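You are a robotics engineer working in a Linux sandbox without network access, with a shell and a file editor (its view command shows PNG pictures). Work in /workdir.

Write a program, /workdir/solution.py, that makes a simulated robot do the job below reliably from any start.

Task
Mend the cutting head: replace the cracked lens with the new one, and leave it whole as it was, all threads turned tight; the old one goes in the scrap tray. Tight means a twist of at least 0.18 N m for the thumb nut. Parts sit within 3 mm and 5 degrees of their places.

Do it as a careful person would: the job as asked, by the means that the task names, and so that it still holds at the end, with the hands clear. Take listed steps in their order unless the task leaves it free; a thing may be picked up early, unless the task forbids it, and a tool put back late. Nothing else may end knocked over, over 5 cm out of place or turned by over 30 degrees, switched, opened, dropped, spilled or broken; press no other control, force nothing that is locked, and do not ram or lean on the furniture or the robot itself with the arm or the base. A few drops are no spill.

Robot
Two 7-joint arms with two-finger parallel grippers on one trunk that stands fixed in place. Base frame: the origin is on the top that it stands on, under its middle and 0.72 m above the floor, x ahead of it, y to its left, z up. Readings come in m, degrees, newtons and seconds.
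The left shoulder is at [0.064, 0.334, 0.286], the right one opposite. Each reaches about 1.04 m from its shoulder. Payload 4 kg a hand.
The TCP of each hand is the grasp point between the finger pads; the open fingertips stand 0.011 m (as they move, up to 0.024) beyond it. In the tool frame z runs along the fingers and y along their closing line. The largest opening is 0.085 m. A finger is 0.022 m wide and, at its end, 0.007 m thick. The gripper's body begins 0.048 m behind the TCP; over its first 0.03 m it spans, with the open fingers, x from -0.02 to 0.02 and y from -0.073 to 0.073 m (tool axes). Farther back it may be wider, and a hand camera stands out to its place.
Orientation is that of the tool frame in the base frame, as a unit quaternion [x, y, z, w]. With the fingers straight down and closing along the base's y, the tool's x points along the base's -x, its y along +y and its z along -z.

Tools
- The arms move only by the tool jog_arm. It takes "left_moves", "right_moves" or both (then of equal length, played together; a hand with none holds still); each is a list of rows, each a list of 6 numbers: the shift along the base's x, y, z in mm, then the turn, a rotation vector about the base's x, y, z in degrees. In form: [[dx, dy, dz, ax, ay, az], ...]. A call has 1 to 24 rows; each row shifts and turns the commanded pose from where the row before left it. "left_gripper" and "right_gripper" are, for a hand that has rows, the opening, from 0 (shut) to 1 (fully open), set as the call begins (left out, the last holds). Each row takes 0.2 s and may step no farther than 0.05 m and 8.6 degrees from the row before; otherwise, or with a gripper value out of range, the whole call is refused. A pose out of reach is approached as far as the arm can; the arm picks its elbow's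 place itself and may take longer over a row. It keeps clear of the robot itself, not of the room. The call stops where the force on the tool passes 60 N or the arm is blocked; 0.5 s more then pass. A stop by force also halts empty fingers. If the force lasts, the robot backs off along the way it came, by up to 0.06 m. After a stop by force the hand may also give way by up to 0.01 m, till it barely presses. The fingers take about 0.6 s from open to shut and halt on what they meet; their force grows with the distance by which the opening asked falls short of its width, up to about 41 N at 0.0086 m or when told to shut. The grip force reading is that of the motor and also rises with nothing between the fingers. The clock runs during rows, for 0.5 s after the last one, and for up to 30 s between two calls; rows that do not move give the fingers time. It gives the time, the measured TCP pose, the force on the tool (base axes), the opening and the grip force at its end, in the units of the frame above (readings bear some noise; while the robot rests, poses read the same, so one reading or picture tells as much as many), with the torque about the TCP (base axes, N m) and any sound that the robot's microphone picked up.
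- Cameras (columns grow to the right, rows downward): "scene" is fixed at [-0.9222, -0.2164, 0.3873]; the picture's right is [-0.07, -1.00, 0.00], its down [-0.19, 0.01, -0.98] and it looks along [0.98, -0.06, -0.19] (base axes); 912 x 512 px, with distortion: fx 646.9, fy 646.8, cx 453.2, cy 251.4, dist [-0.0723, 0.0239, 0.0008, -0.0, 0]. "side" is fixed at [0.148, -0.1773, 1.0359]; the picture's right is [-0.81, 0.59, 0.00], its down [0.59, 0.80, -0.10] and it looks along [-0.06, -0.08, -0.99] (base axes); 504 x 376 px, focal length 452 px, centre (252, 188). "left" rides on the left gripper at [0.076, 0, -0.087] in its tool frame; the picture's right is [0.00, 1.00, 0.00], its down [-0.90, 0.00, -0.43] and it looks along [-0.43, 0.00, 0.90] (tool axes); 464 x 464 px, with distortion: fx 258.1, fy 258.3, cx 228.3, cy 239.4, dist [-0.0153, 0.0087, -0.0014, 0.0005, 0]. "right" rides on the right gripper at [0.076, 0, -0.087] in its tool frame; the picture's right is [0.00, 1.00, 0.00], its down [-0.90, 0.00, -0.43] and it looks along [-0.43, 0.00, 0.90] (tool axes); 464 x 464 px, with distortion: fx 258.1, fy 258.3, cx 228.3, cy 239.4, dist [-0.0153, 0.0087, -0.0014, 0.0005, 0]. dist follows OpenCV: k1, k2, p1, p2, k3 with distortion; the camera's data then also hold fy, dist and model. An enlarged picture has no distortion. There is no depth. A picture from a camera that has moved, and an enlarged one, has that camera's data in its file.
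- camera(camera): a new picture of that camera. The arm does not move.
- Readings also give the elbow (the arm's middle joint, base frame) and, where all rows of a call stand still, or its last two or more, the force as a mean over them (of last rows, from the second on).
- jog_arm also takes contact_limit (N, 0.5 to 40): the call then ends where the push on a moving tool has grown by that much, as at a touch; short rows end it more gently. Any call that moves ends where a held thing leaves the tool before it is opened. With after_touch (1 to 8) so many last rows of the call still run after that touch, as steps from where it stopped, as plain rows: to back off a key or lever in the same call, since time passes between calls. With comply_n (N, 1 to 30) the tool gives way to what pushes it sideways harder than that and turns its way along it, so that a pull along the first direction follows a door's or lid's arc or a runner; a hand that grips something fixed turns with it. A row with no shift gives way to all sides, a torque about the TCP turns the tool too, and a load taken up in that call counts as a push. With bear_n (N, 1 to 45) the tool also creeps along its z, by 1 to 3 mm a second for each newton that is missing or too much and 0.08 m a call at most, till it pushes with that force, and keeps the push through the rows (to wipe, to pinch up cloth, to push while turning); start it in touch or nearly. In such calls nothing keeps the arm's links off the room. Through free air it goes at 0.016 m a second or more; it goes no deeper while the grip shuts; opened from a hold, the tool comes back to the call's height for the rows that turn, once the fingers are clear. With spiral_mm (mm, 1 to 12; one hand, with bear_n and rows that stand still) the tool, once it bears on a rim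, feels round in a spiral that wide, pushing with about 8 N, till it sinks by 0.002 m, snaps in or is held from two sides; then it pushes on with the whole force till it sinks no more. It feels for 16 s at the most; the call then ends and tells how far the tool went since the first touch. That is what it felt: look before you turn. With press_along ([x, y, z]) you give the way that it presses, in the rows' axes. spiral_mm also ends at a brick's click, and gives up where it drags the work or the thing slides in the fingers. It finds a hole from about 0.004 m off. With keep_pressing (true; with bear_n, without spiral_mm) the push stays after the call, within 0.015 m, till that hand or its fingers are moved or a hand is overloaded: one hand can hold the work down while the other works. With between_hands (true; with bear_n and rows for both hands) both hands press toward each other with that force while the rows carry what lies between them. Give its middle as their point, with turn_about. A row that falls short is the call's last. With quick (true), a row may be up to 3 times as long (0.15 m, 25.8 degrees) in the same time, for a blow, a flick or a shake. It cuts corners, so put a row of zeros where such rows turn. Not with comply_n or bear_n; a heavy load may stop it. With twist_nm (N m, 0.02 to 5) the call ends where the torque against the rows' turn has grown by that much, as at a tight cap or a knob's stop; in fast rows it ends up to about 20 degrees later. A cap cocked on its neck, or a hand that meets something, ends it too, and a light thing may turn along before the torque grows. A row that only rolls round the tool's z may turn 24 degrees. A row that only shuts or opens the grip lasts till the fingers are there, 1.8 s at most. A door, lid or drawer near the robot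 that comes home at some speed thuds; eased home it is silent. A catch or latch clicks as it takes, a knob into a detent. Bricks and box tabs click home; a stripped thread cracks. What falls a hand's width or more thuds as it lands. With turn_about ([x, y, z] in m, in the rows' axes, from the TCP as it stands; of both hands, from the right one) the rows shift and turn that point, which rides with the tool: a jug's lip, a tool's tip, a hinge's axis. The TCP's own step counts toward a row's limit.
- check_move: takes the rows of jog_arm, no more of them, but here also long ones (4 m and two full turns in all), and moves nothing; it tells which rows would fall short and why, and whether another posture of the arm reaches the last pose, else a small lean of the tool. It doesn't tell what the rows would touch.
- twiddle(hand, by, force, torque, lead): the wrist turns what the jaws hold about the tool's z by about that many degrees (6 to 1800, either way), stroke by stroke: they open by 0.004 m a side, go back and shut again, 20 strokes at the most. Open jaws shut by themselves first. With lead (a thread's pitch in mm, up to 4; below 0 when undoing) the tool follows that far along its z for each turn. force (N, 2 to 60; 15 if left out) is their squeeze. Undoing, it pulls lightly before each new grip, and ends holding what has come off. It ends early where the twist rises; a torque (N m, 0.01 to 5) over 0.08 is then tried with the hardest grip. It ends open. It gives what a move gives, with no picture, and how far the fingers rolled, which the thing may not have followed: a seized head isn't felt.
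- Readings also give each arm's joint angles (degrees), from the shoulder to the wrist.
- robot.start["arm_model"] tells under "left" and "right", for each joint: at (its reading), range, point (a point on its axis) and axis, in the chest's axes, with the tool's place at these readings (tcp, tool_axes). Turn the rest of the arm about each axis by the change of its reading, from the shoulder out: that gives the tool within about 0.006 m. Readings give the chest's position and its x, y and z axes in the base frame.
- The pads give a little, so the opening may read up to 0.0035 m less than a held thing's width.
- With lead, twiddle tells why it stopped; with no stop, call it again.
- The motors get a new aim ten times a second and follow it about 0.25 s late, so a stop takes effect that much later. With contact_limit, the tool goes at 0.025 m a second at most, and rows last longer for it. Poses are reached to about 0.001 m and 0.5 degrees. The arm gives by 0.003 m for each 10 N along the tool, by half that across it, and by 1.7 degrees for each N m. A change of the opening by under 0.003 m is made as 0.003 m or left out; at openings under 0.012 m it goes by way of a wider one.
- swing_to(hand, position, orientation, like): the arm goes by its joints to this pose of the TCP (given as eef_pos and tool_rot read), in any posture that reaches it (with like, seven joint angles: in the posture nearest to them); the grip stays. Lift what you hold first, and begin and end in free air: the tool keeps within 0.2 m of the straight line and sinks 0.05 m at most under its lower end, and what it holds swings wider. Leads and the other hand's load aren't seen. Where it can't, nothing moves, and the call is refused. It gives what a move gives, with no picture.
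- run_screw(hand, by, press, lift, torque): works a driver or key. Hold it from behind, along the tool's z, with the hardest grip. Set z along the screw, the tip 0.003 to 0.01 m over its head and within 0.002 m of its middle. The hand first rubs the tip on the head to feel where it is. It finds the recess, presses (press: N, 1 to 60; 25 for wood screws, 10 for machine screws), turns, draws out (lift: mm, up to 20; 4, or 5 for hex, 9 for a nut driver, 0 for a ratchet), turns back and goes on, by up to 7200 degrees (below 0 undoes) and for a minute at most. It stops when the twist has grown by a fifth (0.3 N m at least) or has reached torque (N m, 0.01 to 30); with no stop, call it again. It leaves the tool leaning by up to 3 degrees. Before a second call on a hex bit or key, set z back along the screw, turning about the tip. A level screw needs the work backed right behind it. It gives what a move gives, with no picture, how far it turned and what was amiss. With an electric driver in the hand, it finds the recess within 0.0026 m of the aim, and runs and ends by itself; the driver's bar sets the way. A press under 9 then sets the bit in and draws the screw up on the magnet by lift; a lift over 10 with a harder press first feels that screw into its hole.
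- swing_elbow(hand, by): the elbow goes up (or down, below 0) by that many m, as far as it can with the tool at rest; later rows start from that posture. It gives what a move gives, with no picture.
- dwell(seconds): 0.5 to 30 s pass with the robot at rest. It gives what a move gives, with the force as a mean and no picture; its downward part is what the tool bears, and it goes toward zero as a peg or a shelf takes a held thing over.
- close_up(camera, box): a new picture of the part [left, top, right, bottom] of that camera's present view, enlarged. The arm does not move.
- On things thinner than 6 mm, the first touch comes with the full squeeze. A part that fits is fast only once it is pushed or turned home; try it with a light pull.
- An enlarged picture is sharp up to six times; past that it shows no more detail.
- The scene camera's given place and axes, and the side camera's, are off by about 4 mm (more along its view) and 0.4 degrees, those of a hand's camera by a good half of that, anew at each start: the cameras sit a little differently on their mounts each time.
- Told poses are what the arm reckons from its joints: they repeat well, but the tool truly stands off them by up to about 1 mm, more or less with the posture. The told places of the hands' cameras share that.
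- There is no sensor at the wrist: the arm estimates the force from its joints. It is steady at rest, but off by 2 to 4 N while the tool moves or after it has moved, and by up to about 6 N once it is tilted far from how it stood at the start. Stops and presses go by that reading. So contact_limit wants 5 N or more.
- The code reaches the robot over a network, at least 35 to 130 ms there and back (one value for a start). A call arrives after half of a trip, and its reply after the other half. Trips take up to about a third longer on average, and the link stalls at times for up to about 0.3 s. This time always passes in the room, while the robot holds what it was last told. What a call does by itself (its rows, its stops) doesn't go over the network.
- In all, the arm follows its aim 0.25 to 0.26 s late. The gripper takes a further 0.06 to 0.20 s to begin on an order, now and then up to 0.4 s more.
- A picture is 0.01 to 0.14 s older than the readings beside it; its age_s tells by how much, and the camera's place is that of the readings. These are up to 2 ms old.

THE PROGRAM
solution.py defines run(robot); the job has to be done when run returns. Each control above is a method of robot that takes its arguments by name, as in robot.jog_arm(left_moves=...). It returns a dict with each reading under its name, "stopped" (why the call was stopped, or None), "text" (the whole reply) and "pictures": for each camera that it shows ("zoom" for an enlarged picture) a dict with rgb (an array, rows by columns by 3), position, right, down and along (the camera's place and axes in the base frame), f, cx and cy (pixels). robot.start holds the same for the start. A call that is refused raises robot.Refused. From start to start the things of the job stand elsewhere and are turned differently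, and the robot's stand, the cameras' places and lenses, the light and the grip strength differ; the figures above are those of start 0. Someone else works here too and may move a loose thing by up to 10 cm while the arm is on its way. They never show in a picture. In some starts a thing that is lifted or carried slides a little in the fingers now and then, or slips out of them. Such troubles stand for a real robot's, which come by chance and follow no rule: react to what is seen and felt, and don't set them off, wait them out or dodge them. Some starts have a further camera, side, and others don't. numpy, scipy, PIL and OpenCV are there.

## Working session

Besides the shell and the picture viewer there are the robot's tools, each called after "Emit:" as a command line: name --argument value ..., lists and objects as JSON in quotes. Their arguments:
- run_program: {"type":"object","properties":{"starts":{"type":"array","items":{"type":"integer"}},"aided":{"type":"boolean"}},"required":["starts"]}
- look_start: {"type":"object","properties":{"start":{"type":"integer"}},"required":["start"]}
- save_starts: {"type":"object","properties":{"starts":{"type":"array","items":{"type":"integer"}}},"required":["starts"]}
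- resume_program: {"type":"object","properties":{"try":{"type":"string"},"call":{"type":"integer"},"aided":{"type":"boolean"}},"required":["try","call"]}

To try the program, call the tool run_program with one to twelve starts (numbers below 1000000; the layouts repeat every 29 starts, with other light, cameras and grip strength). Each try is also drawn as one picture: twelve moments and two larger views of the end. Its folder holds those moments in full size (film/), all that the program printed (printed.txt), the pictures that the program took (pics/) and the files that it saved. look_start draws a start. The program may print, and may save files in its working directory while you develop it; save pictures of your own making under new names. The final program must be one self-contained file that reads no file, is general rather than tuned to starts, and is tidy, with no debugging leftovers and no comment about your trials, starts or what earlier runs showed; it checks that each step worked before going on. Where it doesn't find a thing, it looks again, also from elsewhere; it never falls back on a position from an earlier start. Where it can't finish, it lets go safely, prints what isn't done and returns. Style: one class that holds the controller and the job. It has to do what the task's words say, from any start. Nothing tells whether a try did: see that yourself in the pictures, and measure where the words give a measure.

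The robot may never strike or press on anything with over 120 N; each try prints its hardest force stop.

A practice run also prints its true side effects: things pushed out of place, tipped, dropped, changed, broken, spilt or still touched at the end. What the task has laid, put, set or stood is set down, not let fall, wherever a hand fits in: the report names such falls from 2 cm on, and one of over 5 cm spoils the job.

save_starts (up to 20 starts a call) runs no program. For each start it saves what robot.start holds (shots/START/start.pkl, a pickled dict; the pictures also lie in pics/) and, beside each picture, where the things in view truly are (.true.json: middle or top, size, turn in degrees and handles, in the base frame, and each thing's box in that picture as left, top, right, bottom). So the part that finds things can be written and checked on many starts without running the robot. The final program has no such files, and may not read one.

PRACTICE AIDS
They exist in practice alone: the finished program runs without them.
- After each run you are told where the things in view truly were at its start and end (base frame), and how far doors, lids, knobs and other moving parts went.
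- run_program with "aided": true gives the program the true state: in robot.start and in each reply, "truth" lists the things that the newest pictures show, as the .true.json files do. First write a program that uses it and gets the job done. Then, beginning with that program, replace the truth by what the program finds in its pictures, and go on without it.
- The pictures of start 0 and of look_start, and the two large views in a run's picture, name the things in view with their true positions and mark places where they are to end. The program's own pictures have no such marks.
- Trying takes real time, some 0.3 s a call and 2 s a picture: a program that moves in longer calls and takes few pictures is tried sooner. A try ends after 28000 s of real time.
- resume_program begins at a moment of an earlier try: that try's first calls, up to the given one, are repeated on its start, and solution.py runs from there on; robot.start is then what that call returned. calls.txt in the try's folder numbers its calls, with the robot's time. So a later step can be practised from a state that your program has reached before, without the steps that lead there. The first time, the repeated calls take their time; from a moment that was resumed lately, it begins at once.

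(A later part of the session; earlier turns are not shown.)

```bash
cd /workdir; mkdir -p dev; cat > dev/tr.py <<'E'
import pickle,json,glob,numpy as np
def truth(s):
    T={}
    for f in sorted(glob.glob(f'/workdir/shots/{s}/pics/*.true.json')):
        cam=f.split('_')[-1].split('.')[0]
        for t in json.load(open(f))['things']:
            key=(t['name'],tuple(t.get('centre',t.get('top'))))
            e=T.setdefault(key,dict(t,cams={}))
            if 'box' in t: e['cams'][cam]=t['box']
    return list(T.values())
def start(s): return pickle.load(open(f'/workdir/shots/{s}/start.pkl','rb'))
E
cd dev; python3 -c "
from tr import *
names=set()
for s in range(29):
    d=start(s); T=truth(s)
    print('==',s,'L',d['left_eef_pos'],'R',d['right_eef_pos'],'scene',d['pictures']['scene']['position'].round(2), 'side',d['pictures']['side']['position'].round(2) if 'side' in d['pictures'] else None, d['chest position'])
    for t in T:
        names.add(t['name'])
        if t['name'] in('new lens','cracked lens','scrap tray','leaflet'):
            print('    ',t['name'],t['centre'],t['size'],t['yaw'],','.join(t['cams']))
    print('    ',[(t['name'],t['foot_top_z']) for t in sorted(T,key=lambda t:t.get('foot_top_z',[0])[0]) if t.get('foot_top_z',[0])[0]>0.01])
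print(names)
"
```

```text
== 0 L [0.4588, -0.0335, 0.3871] R [0.4239, -0.6216, 0.296] scene [-0.92 -0.22  0.39] side [ 0.15 -0.18  1.04] [0.0, 0.0, 0.2859]
     new lens [0.023, -0.177, 0.006] [0.092, 0.036, 0.012] 125.0 scene,side
     cracked lens [0.177, -0.276, 0.042] [0.092, 0.036, 0.012] -45.0 scene
     leaflet [0.275, 0.002, 0.133] [0.42, 0.193, 0.265] -38.0 left,scene,side
     scrap tray [0.308, -0.414, 0.015] [0.15, 0.11, 0.03] -81.0 left,right,scene,side
     [('cracked lens', [0.036, 0.048]), ('spacer plate', [0.048, 0.058]), ('window cell', [0.058, 0.07]), ('nozzle block', [0.07, 0.103]), ('thumb nut', [0.084, 0.119]), ('thumb nut', [0.084, 0.119])]
== 1 L [0.4347, 0.6144, 0.325] R [0.3762, 0.0102, 0.3233] scene [0.91 1.37 0.43] side [0.24 0.   1.42] [-0.0, 0.0, 0.2858]
     new lens [0.344, 0.281, 0.006] [0.092, 0.036, 0.012] -144.0 left,right,scene,side
     cracked lens [0.22, 0.37, 0.042] [0.092, 0.036, 0.012] 90.0 scene
     scrap tray [0.172, 0.508, 0.015] [0.15, 0.11, 0.03] 115.0 left,scene,side
     [('cracked lens', [0.036, 0.048]), ('spacer plate', [0.048, 0.058]), ('window cell', [0.058, 0.07]), ('nozzle block', [0.07, 0.103]), ('thumb nut', [0.084, 0.119]), ('thumb nut', [0.084, 0.119])]
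== 2 L [0.4597, -0.0108, 0.387] R [0.3601, -0.4868, 0.3769] scene [-0.14  0.06  0.82] side [ 0.85 -1.68  0.53] [-0.0001, 0.0001, 0.2856]
     new lens [0.092, -0.187, 0.006] [0.092, 0.036, 0.012] -124.0 scene,side
     cracked lens [0.177, -0.276, 0.042] [0.092, 0.036, 0.012] -45.0 right,scene,side
     leaflet [0.348, -0.026, 0.133] [0.42, 0.193, 0.265] -28.0 left,right,scene,side
     scrap tray [0.31, -0.364, 0.015] [0.15, 0.11, 0.03] -78.0 left,right,scene,side
     [('cracked lens', [0.036, 0.048]), ('spacer plate', [0.048, 0.058]), ('window cell', [0.058, 0.07]), ('nozzle block', [0.07, 0.103]), ('thumb nut', [0.084, 0.119]), ('thumb nut', [0.084, 0.119])]
== 3 L [0.4549, -0.0637, 0.3875] R [0.429, -0.5662, 0.3011] scene [-0.49 -0.17  0.36] side [ 0.06 -0.13  0.96] [0.0, -0.0, 0.2859]
     new lens [0.218, -0.094, 0.006] [0.092, 0.036, 0.012] -64.0 left,scene,side
     cracked lens [0.177, -0.276, 0.042] [0.092, 0.036, 0.012] -45.0 scene
     leaflet [0.447, -0.071, 0.133] [0.42, 0.193, 0.265] -48.0 left,right,scene,side
     scrap tray [0.32, -0.275, 0.015] [0.15, 0.11, 0.03] -56.0 left,right,scene,side
     [('cracked lens', [0.036, 0.048]), ('spacer plate', [0.048, 0.058]), ('window cell', [0.058, 0.07]), ('nozzle block', [0.07, 0.103]), ('thumb nut', [0.084, 0.119]), ('thumb nut', [0.084, 0.119])]
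== 4 L [0.381, 0.4852, 0.3843] R [0.3762, 0.0053, 0.3028] scene [0.64 0.9  0.34] side [0.52 0.51 1.28] [-0.0001, -0.0, 0.2858]
     new lens [0.204, -0.013, 0.006] [0.092, 0.036, 0.012] 124.0 right,scene,side
     cracked lens [0.22, 0.27, 0.042] [0.092, 0.036, 0.012] 90.0 left,right,scene,side
     scrap tray [0.206, 0.442, 0.015] [0.15, 0.11, 0.03] 123.0 left,scene
     [('cracked lens', [0.036, 0.048]), ('spacer plate', [0.048, 0.058]), ('window cell', [0.058, 0.07]), ('nozzle block', [0.07, 0.103]), ('thumb nut', [0.084, 0.119]), ('thumb nut', [0.084, 0.119])]
== 5 L [0.392, 0.4838, 0.292] R [0.3755, 0.0298, 0.3429] scene [-0.12  0.06  0.81] side [ 1.16 -0.47  0.43] [-0.0, 0.0, 0.2859]
     new lens [0.297, 0.155, 0.006] [0.092, 0.036, 0.012] 37.0 left,right,scene,side
     cracked lens [0.22, 0.22, 0.042] [0.092, 0.036, 0.012] 90.0 left,right,scene,side
     scrap tray [0.264, 0.433, 0.015] [0.15, 0.11, 0.03] 107.0 left,right,scene,side
     [('cracked lens', [0.036, 0.048]), ('spacer plate', [0.048, 0.058]), ('window cell', [0.058, 0.07]), ('nozzle block', [0.07, 0.103]), ('thumb nut', [0.084, 0.119]), ('thumb nut', [0.084, 0.119])]
== 6 L [0.5422, -0.0353, 0.2981] R [0.4209, -0.4335, 0.379] scene [ 0.34 -1.47  0.41] side [ 0.37 -0.23  1.06] [-0.0001, -0.0002, 0.2858]
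     new lens [0.114, -0.146, 0.006] [0.092, 0.036, 0.012] 104.0 scene,side
     cracked lens [0.177, -0.276, 0.042] [0.092, 0.036, 0.012] -45.0 right,scene,side
     leaflet [0.455, -0.17, 0.133] [0.42, 0.193, 0.265] -41.0 left,right,scene,side
     scrap tray [0.326, -0.474, 0.015] [0.15, 0.11, 0.03] -28.0 right,scene,side
     [('cracked lens', [0.036, 0.048]), ('spacer plate', [0.048, 0.058]), ('window cell', [0.058, 0.07]), ('nozzle block', [0.07, 0.103]), ('thumb nut', [0.084, 0.119]), ('thumb nut', [0.084, 0.119])]
== 7 L [0.5393, -0.0662, 0.3121] R [0.371, -0.5055, 0.3765] scene [ 0.25 -1.12  0.37] side [ 0.22 -0.2   1.04] [-0.0, 0.0, 0.2857]
     new lens [0.211, -0.135, 0.006] [0.092, 0.036, 0.012] 60.0 right,scene,side
     cracked lens [0.177, -0.276, 0.042] [0.092, 0.036, 0.012] -45.0 right,scene
     leaflet [0.398, 0.015, 0.133] [0.42, 0.193, 0.265] -44.0 left,right,scene,side
     scrap tray [0.218, -0.452, 0.015] [0.15, 0.11, 0.03] -55.0 right,scene,side
     [('cracked lens', [0.036, 0.048]), ('spacer plate', [0.048, 0.058]), ('window cell', [0.058, 0.07]), ('nozzle block', [0.07, 0.103]), ('thumb nut', [0.084, 0.119]), ('thumb nut', [0.084, 0.119])]
== 8 L [0.382, 0.2552, 0.3758] R [0.4467, -0.1088, 0.2821] scene [ 1.19 -0.8   0.37] side [0.7  0.33 0.95] [0.0, -0.0, 0.2859]
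     new lens [0.413, -0.087, 0.006] [0.092, 0.036, 0.012] 49.0 left,right,scene,side
     cracked lens [0.42, 0.07, 0.042] [0.092, 0.036, 0.012] 90.0 left,right,scene,side
     leaflet [0.172, 0.025, 0.133] [0.42, 0.193, 0.265] 87.0 left,right,scene,side
     scrap tray [0.453, 0.276, 0.015] [0.15, 0.11, 0.03] 57.0 left,right,scene,side
     [('cracked lens', [0.036, 0.048]), ('spacer plate', [0.048, 0.058]), ('window cell', [0.058, 0.07]), ('nozzle block', [0.07, 0.103]), ('thumb nut', [0.084, 0.119]), ('thumb nut', [0.084, 0.119])]
== 9 L [0.4463, 0.3116, 0.3058] R [0.3748, -0.0332, 0.2896] scene [ 1.14 -1.14  0.69] side [0.45 0.28 0.98] [0.0, 0.0, 0.2858]
     new lens [0.272, -0.165, 0.006] [0.092, 0.036, 0.012] -143.0 right,scene,side
     cracked lens [0.22, 0.07, 0.042] [0.092, 0.036, 0.012] 90.0 right,scene,side
     scrap tray [0.21, 0.263, 0.015] [0.15, 0.11, 0.03] 101.0 left,right,scene,side
     [('cracked lens', [0.036, 0.048]), ('spacer plate', [0.048, 0.058]), ('window cell', [0.058, 0.07]), ('nozzle block', [0.07, 0.103]), ('thumb nut', [0.084, 0.119]), ('thumb nut', [0.084, 0.119])]
== 10 L [0.5435, -0.0014, 0.2928] R [0.3864, -0.4687, 0.3303] scene [ 0.6  -1.38  0.4 ] side [ 0.13 -0.13  1.02] [0.0, 0.0001, 0.2859]
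     new lens [0.1, -0.208, 0.006] [0.092, 0.036, 0.012] 58.0 scene,side
     cracked lens [0.177, -0.276, 0.042] [0.092, 0.036, 0.012] -45.0 right,scene
     leaflet [0.334, -0.039, 0.133] [0.42, 0.193, 0.265] -46.0 left,right,scene,side
     scrap tray [0.408, -0.381, 0.015] [0.15, 0.11, 0.03] -28.0 right,scene,side
     [('cracked lens', [0.036, 0.048]), ('spacer plate', [0.048, 0.058]), ('window cell', [0.058, 0.07]), ('nozzle block', [0.07, 0.103]), ('thumb nut', [0.084, 0.119]), ('thumb nut', [0.084, 0.119])]
== 11 L [0.4591, -0.0253, 0.3595] R [0.3808, -0.5216, 0.3308] scene [-1.23  0.17  0.5 ] side [ 0.35 -0.4   1.01] [-0.0001, -0.0001, 0.2856]
     new lens [0.046, -0.147, 0.006] [0.092, 0.036, 0.012] -174.0 scene,side
     cracked lens [0.177, -0.276, 0.042] [0.092, 0.036, 0.012] -45.0 right,scene
     leaflet [0.385, -0.026, 0.133] [0.42, 0.193, 0.265] -39.0 left,right,scene,side
     scrap tray [0.361, -0.354, 0.015] [0.15, 0.11, 0.03] -75.0 left,right,scene,side
     [('cracked lens', [0.036, 0.048]), ('spacer plate', [0.048, 0.058]), ('window cell', [0.058, 0.07]), ('nozzle block', [0.07, 0.103]), ('thumb nut', [0.084, 0.119]), ('thumb nut', [0.084, 0.119])]
== 12 L [0.5411, -0.047, 0.2961] R [0.4016, -0.4817, 0.326] scene [-0.15 -1.72  0.85] side [ 0.35 -0.19  1.07] [-0.0001, 0.0001, 0.2859]
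     new lens [0.017, -0.181, 0.006] [0.092, 0.036, 0.012] -14.0 scene,side
     cracked lens [0.177, -0.276, 0.042] [0.092, 0.036, 0.012] -45.0 right,scene,side
     leaflet [0.434, -0.159, 0.133] [0.42, 0.193, 0.265] -58.0 left,right,scene,side
     scrap tray [0.274, -0.501, 0.015] [0.15, 0.11, 0.03] -69.0 right,scene,side
     [('cracked lens', [0.036, 0.048]), ('spacer plate', [0.048, 0.058]), ('window cell', [0.058, 0.07]), ('nozzle block', [0.07, 0.103]), ('thumb nut', [0.084, 0.119]), ('thumb nut', [0.084, 0.119])]
== 13 L [0.3685, -0.0739, 0.3402] R [0.4209, -0.4356, 0.2926] scene [-0.88  0.11  0.45] side [ 0.45 -0.17  0.98] [0.0, -0.0, 0.2859]
     new lens [0.042, -0.184, 0.006] [0.092, 0.036, 0.012] 2.0 scene,side
     cracked lens [0.177, -0.276, 0.042] [0.092, 0.036, 0.012] -45.0 left,scene,side
     leaflet [0.422, -0.183, 0.133] [0.42, 0.193, 0.265] -60.0 left,right,scene,side
     scrap tray [0.292, -0.442, 0.015] [0.15, 0.11, 0.03] -34.0 left,right,scene,side
     [('cracked lens', [0.036, 0.048]), ('spacer plate', [0.048, 0.058]), ('window cell', [0.058, 0.07]), ('nozzle block', [0.07, 0.103]), ('thumb nut', [0.084, 0.119]), ('thumb nut', [0.084, 0.119])]
== 14 L [0.5346, -0.0943, 0.2788] R [0.3591, -0.5145, 0.3418] scene [ 0.37 -1.09  0.32] side [ 0.12 -0.23  1.01] [0.0, -0.0, 0.2857]
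     new lens [0.087, -0.168, 0.006] [0.092, 0.036, 0.012] -4.0 scene,side
     cracked lens [0.177, -0.276, 0.042] [0.092, 0.036, 0.012] -45.0 right,scene
     leaflet [0.408, -0.027, 0.133] [0.42, 0.193, 0.265] -46.0 left,right,scene,side
     scrap tray [0.356, -0.445, 0.015] [0.15, 0.11, 0.03] -25.0 right,scene,side
     [('cracked lens', [0.036, 0.048]), ('spacer plate', [0.048, 0.058]), ('window cell', [0.058, 0.07]), ('nozzle block', [0.07, 0.103]), ('thumb nut', [0.084, 0.119]), ('thumb nut', [0.084, 0.119])]
== 15 L [0.4591, -0.0302, 0.3875] R [0.389, -0.4919, 0.3676] scene [ 0.24 -1.43  0.39] side [ 0.39 -0.35  1.01] [-0.0001, 0.0, 0.2858]
     new lens [0.1, -0.173, 0.006] [0.092, 0.036, 0.012] 6.0 scene,side
     cracked lens [0.177, -0.276, 0.042] [0.092, 0.036, 0.012] -45.0 right,scene
     leaflet [0.385, -0.045, 0.133] [0.42, 0.193, 0.265] -52.0 left,right,scene,side
     scrap tray [0.351, -0.405, 0.015] [0.15, 0.11, 0.03] -57.0 left,right,scene,side
     [('cracked lens', [0.036, 0.048]), ('spacer plate', [0.048, 0.058]), ('window cell', [0.058, 0.07]), ('nozzle block', [0.07, 0.103]), ('thumb nut', [0.084, 0.119]), ('thumb nut', [0.084, 0.119])]
== 16 L [0.5401, -0.0563, 0.3015] R [0.4082, -0.5429, 0.298] scene [ 0.35 -1.47  0.53] side [ 0.53 -0.13  1.  ] [0.0, -0.0, 0.2858]
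     new lens [0.305, -0.254, 0.006] [0.092, 0.036, 0.012] 173.0 left,right,scene,side
     cracked lens [0.177, -0.276, 0.042] [0.092, 0.036, 0.012] -45.0 right,scene,side
     leaflet [0.479, -0.104, 0.133] [0.42, 0.193, 0.265] -45.0 left,right,scene,side
     scrap tray [0.337, -0.44, 0.015] [0.15, 0.11, 0.03] -18.0 right,scene,side
     [('cracked lens', [0.036, 0.048]), ('spacer plate', [0.048, 0.058]), ('window cell', [0.058, 0.07]), ('nozzle block', [0.07, 0.103]), ('thumb nut', [0.084, 0.119]), ('thumb nut', [0.084, 0.119])]
== 17 L [0.4577, -0.0433, 0.3641] R [0.4402, -0.6101, 0.2898] scene [0.07 0.08 0.87] side [ 0.57 -1.15  0.49] [-0.0, -0.0, 0.286]
     new lens [0.162, -0.37, 0.006] [0.092, 0.036, 0.012] -173.0 scene,side
     cracked lens [0.177, -0.276, 0.042] [0.092, 0.036, 0.012] -45.0 scene,side
     leaflet [0.37, -0.158, 0.133] [0.42, 0.193, 0.265] -32.0 left,right,scene,side
     scrap tray [0.269, -0.481, 0.015] [0.15, 0.11, 0.03] -57.0 right,scene,side
     [('cracked lens', [0.036, 0.048]), ('spacer plate', [0.048, 0.058]), ('window cell', [0.058, 0.07]), ('nozzle block', [0.07, 0.103]), ('thumb nut', [0.084, 0.119]), ('thumb nut', [0.084, 0.119])]
== 18 L [0.4585, -0.0358, 0.3872] R [0.3871, -0.4938, 0.3535] scene [ 0.17 -1.36  0.64] side [ 0.17 -0.14  1.  ] [-0.0, 0.0001, 0.286]
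     new lens [0.258, -0.326, 0.006] [0.092, 0.036, 0.012] -134.0 left,right,scene,side
     cracked lens [0.177, -0.276, 0.042] [0.092, 0.036, 0.012] -45.0 right,scene
     leaflet [0.359, -0.055, 0.133] [0.42, 0.193, 0.265] -56.0 left,right,scene,side
     scrap tray [0.352, -0.437, 0.015] [0.15, 0.11, 0.03] -19.0 left,right,scene,side
     [('cracked lens', [0.036, 0.048]), ('spacer plate', [0.048, 0.058]), ('window cell', [0.058, 0.07]), ('nozzle block', [0.07, 0.103]), ('thumb nut', [0.084, 0.119]), ('thumb nut', [0.084, 0.119])]
== 19 L [0.46, -0.0016, 0.3849] R [0.4513, -0.5391, 0.2824] scene [ 0.08 -1.09  0.39] side [ 0.61 -0.05  1.32] [-0.0002, -0.0001, 0.2859]
     new lens [0.236, -0.2, 0.006] [0.092, 0.036, 0.012] -46.0 left,scene,side
     cracked lens [0.177, -0.276, 0.042] [0.092, 0.036, 0.012] -45.0 scene,side
     scrap tray [0.305, -0.471, 0.015] [0.15, 0.11, 0.03] -56.0 right,scene,side
     leaflet [0.304, -0.004, 0.133] [0.42, 0.193, 0.265] -61.0 left,scene,side
     [('cracked lens', [0.036, 0.048]), ('spacer plate', [0.048, 0.058]), ('window cell', [0.058, 0.07]), ('nozzle block', [0.07, 0.103]), ('thumb nut', [0.084, 0.119]), ('thumb nut', [0.084, 0.119])]
== 20 L [0.4223, 0.6227, 0.2793] R [0.3741, 0.0364, 0.304] scene [0.78 0.83 0.6 ] side [0.5  0.19 0.98] [0.0001, 0.0, 0.2859]
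     new lens [0.172, 0.205, 0.006] [0.092, 0.036, 0.012] -77.0 right,scene,side
     cracked lens [0.22, 0.32, 0.042] [0.092, 0.036, 0.012] 90.0 right,scene,side
     scrap tray [0.332, 0.526, 0.015] [0.15, 0.11, 0.03] 84.0 left,scene,side
     [('cracked lens', [0.036, 0.048]), ('spacer plate', [0.048, 0.058]), ('window cell', [0.058, 0.07]), ('nozzle block', [0.07, 0.103]), ('thumb nut', [0.084, 0.119]), ('thumb nut', [0.084, 0.119])]
== 21 L [0.4579, -0.037, 0.3873] R [0.3811, -0.4978, 0.3145] scene [ 0.27 -1.07  0.45] side [-0.    0.    1.36] [-0.0, 0.0, 0.2857]
     new lens [0.127, -0.109, 0.006] [0.092, 0.036, 0.012] 36.0 scene,side
     cracked lens [0.177, -0.276, 0.042] [0.092, 0.036, 0.012] -45.0 right,scene
     scrap tray [0.288, -0.456, 0.015] [0.15, 0.11, 0.03] -28.0 left,right,scene,side
     leaflet [0.335, 0.039, 0.133] [0.42, 0.193, 0.265] -61.0 left,right,scene,side
     [('cracked lens', [0.036, 0.048]), ('spacer plate', [0.048, 0.058]), ('window cell', [0.058, 0.07]), ('nozzle block', [0.07, 0.103]), ('thumb nut', [0.084, 0.119]), ('thumb nut', [0.084, 0.119])]
== 22 L [0.5411, -0.0497, 0.3027] R [0.4007, -0.4819, 0.3104] scene [ 0.35 -1.1   0.41] side [ 0.26 -0.13  1.06] [0.0, 0.0002, 0.2859]
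     new lens [0.061, -0.179, 0.006] [0.092, 0.036, 0.012] 99.0 scene,side
     cracked lens [0.177, -0.276, 0.042] [0.092, 0.036, 0.012] -45.0 right,scene
     leaflet [0.47, -0.122, 0.133] [0.42, 0.193, 0.265] -60.0 left,right,scene,side
     scrap tray [0.291, -0.432, 0.015] [0.15, 0.11, 0.03] -31.0 right,scene,side
     [('cracked lens', [0.036, 0.048]), ('spacer plate', [0.048, 0.058]), ('window cell', [0.058, 0.07]), ('nozzle block', [0.07, 0.103]), ('thumb nut', [0.084, 0.119]), ('thumb nut', [0.084, 0.119])]
== 23 L [0.452, -0.0849, 0.3304] R [0.4292, -0.6348, 0.3284] scene [-0.16 -1.33  0.8 ] side [ 0.49 -0.29  1.05] [-0.0001, -0.0002, 0.2858]
     new lens [0.028, -0.138, 0.006] [0.092, 0.036, 0.012] 119.0 scene,side
     cracked lens [0.177, -0.276, 0.042] [0.092, 0.036, 0.012] -45.0 scene,side
     leaflet [0.412, -0.114, 0.133] [0.42, 0.193, 0.265] -66.0 left,right,scene,side
     scrap tray [0.251, -0.462, 0.015] [0.15, 0.11, 0.03] -21.0 right,scene,side
     [('cracked lens', [0.036, 0.048]), ('spacer plate', [0.048, 0.058]), ('window cell', [0.058, 0.07]), ('nozzle block', [0.07, 0.103]), ('thumb nut', [0.084, 0.119]), ('thumb nut', [0.084, 0.119])]
== 24 L [0.4524, -0.0824, 0.3117] R [0.3959, -0.5686, 0.3733] scene [-0.9  -0.02  0.44] side [ 0.12 -0.15  1.  ] [0.0001, 0.0001, 0.2859]
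     new lens [0.03, -0.104, 0.006] [0.092, 0.036, 0.012] 134.0 scene,side
     cracked lens [0.177, -0.276, 0.042] [0.092, 0.036, 0.012] -45.0 right,scene
     leaflet [0.388, -0.096, 0.133] [0.42, 0.193, 0.265] -49.0 left,right,scene,side
     scrap tray [0.252, -0.472, 0.015] [0.15, 0.11, 0.03] -67.0 right,scene,side
     [('cracked lens', [0.036, 0.048]), ('spacer plate', [0.048, 0.058]), ('window cell', [0.058, 0.07]), ('nozzle block', [0.07, 0.103]), ('thumb nut', [0.084, 0.119]), ('thumb nut', [0.084, 0.119])]
== 25 L [0.4554, -0.0658, 0.3873] R [0.4344, -0.5315, 0.2964] scene [ 0.61 -1.13  0.34] side [ 0.22 -0.69  0.98] [-0.0, 0.0, 0.2857]
     new lens [0.236, -0.164, 0.006] [0.092, 0.036, 0.012] -167.0 left,scene,side
     cracked lens [0.177, -0.276, 0.042] [0.092, 0.036, 0.012] -45.0 scene,side
     leaflet [0.429, -0.042, 0.133] [0.42, 0.193, 0.265] -31.0 left,right,scene,side
     scrap tray [0.211, -0.453, 0.015] [0.15, 0.11, 0.03] -59.0 left,right,scene,side
     [('cracked lens', [0.036, 0.048]), ('spacer plate', [0.048, 0.058]), ('window cell', [0.058, 0.07]), ('nozzle block', [0.07, 0.103]), ('thumb nut', [0.084, 0.119]), ('thumb nut', [0.084, 0.119])]
== 26 L [0.4594, -0.0167, 0.3877] R [0.3862, -0.538, 0.3724] scene [ 0.66 -1.39  0.45] side [ 0.62 -0.43  1.33] [0.0, 0.0002, 0.2858]
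     new lens [0.15, -0.128, 0.006] [0.092, 0.036, 0.012] -54.0 scene,side
     cracked lens [0.177, -0.276, 0.042] [0.092, 0.036, 0.012] -45.0 right,scene,side
     leaflet [0.3, 0.003, 0.133] [0.42, 0.193, 0.265] -38.0 left,right,scene,side
     scrap tray [0.212, -0.446, 0.015] [0.15, 0.11, 0.03] -54.0 right,scene,side
     [('cracked lens', [0.036, 0.048]), ('spacer plate', [0.048, 0.058]), ('window cell', [0.058, 0.07]), ('nozzle block', [0.07, 0.103]), ('thumb nut', [0.084, 0.119]), ('thumb nut', [0.084, 0.119])]
== 27 L [0.4575, -0.0413, 0.387] R [0.4452, -0.5382, 0.2784] scene [ 0.95 -0.26  0.71] side [ 1.   -1.72  1.6 ] [-0.0, -0.0002, 0.2856]
     new lens [0.052, -0.16, 0.006] [0.092, 0.036, 0.012] 37.0 scene,side
     cracked lens [0.177, -0.276, 0.042] [0.092, 0.036, 0.012] -45.0 scene
     leaflet [0.491, -0.108, 0.133] [0.42, 0.193, 0.265] -28.0 left,right,scene,side
     scrap tray [0.271, -0.498, 0.015] [0.15, 0.11, 0.03] -54.0 right,scene,side
     [('cracked lens', [0.036, 0.048]), ('spacer plate', [0.048, 0.058]), ('window cell', [0.058, 0.07]), ('nozzle block', [0.07, 0.103]), ('thumb nut', [0.084, 0.119]), ('thumb nut', [0.084, 0.119])]
== 28 L [0.3605, 0.4684, 0.3695] R [0.3738, 0.0381, 0.2575] scene [ 1.   -0.58  0.47] side [0.41 0.19 1.01] [-0.0, 0.0, 0.2858]
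     new lens [0.339, 0.228, 0.006] [0.092, 0.036, 0.012] 4.0 left,right,scene,side
     cracked lens [0.22, 0.37, 0.042] [0.092, 0.036, 0.012] 90.0 left,scene,side
     [('cracked lens', [0.036, 0.048]), ('spacer plate', [0.048, 0.058]), ('window cell', [0.058, 0.07]), ('nozzle block', [0.07, 0.103]), ('thumb nut', [0.084, 0.119]), ('thumb nut', [0.084, 0.119])]
{'spacer plate', 'red plug', 'nozzle block', 'blue plug', 'blue lead', 'scrap tray', 'thumb nut', 'window cell', 'scrap', 'red lead', 'purple lead', 'cracked lens', 'purple plug', 'leaflet', 'new lens'}
```

```bash
cd /workdir/dev; python3 -c "
from tr import *
import cv2
for k in range(0,29,6):
    rows=[]
    for s in range(k,min(k+6,29)):
        d=start(s)
        ims=[]
        for c in ('scene','side'):
            im=d['pictures'][c]['rgb']; print(s,c,im.shape,d['pictures'][c]['f'])
            h=330; im=cv2.resize(im,(int(im.shape[1]*h/im.shape[0]),h),interpolation=cv2.INTER_AREA); ims.append(im)
        r=np.hstack(ims); o=np.zeros((330,1050,3),np.uint8); o[:,:min(1050,r.shape[1])]=r[:,:1050]
        cv2.putText(o,str(s),(5,25),0,1,(255,255,0),2)
        rows.append(o)
    while len(rows)<6: rows.append(rows[0]*0)
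    cv2.imwrite(f'm{k}.png',np.hstack([np.vstack(rows[:3]),np.vstack(rows[3:])])[:,:,::-1])
" | paste - - 
```

```text
0 scene (512, 912, 3) 646.9	0 side (376, 504, 3) 451.9
1 scene (512, 912, 3) 646.9	1 side (376, 504, 3) 516.5
2 scene (512, 912, 3) 566.6	2 side (376, 504, 3) 516.5
3 scene (512, 912, 3) 646.9	3 side (376, 504, 3) 516.5
4 scene (512, 912, 3) 544.1	4 side (376, 504, 3) 516.5
5 scene (512, 912, 3) 388.5	5 side (376, 504, 3) 516.5
6 scene (512, 912, 3) 646.9	6 side (376, 504, 3) 483.4
7 scene (512, 912, 3) 610.8	7 side (376, 504, 3) 321.5
8 scene (512, 912, 3) 646.9	8 side (376, 504, 3) 459.8
9 scene (512, 912, 3) 646.9	9 side (376, 504, 3) 438.3
10 scene (512, 912, 3) 646.9	10 side (376, 504, 3) 416.7
11 scene (512, 912, 3) 646.9	11 side (376, 504, 3) 516.5
12 scene (512, 912, 3) 646.9	12 side (376, 504, 3) 516.5
13 scene (512, 912, 3) 646.9	13 side (376, 504, 3) 516.5
14 scene (512, 912, 3) 576.0	14 side (376, 504, 3) 374.7
15 scene (512, 912, 3) 646.9	15 side (376, 504, 3) 418.6
16 scene (512, 912, 3) 646.9	16 side (376, 504, 3) 511.0
17 scene (512, 912, 3) 596.0	17 side (376, 504, 3) 516.5
18 scene (512, 912, 3) 646.9	18 side (376, 504, 3) 409.3
19 scene (512, 912, 3) 594.3	19 side (376, 504, 3) 516.5
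20 scene (512, 912, 3) 546.2	20 side (376, 504, 3) 456.7
21 scene (512, 912, 3) 555.0	21 side (376, 504, 3) 515.4
22 scene (512, 912, 3) 600.7	22 side (376, 504, 3) 464.7
23 scene (512, 912, 3) 646.9	23 side (376, 504, 3) 480.5
24 scene (512, 912, 3) 646.9	24 side (376, 504, 3) 516.5
25 scene (512, 912, 3) 646.9	25 side (376, 504, 3) 370.9
26 scene (512, 912, 3) 646.9	26 side (376, 504, 3) 516.5
27 scene (512, 912, 3) 530.9	27 side (376, 504, 3) 516.5
28 scene (512, 912, 3) 646.9	28 side (376, 504, 3) 370.5
```

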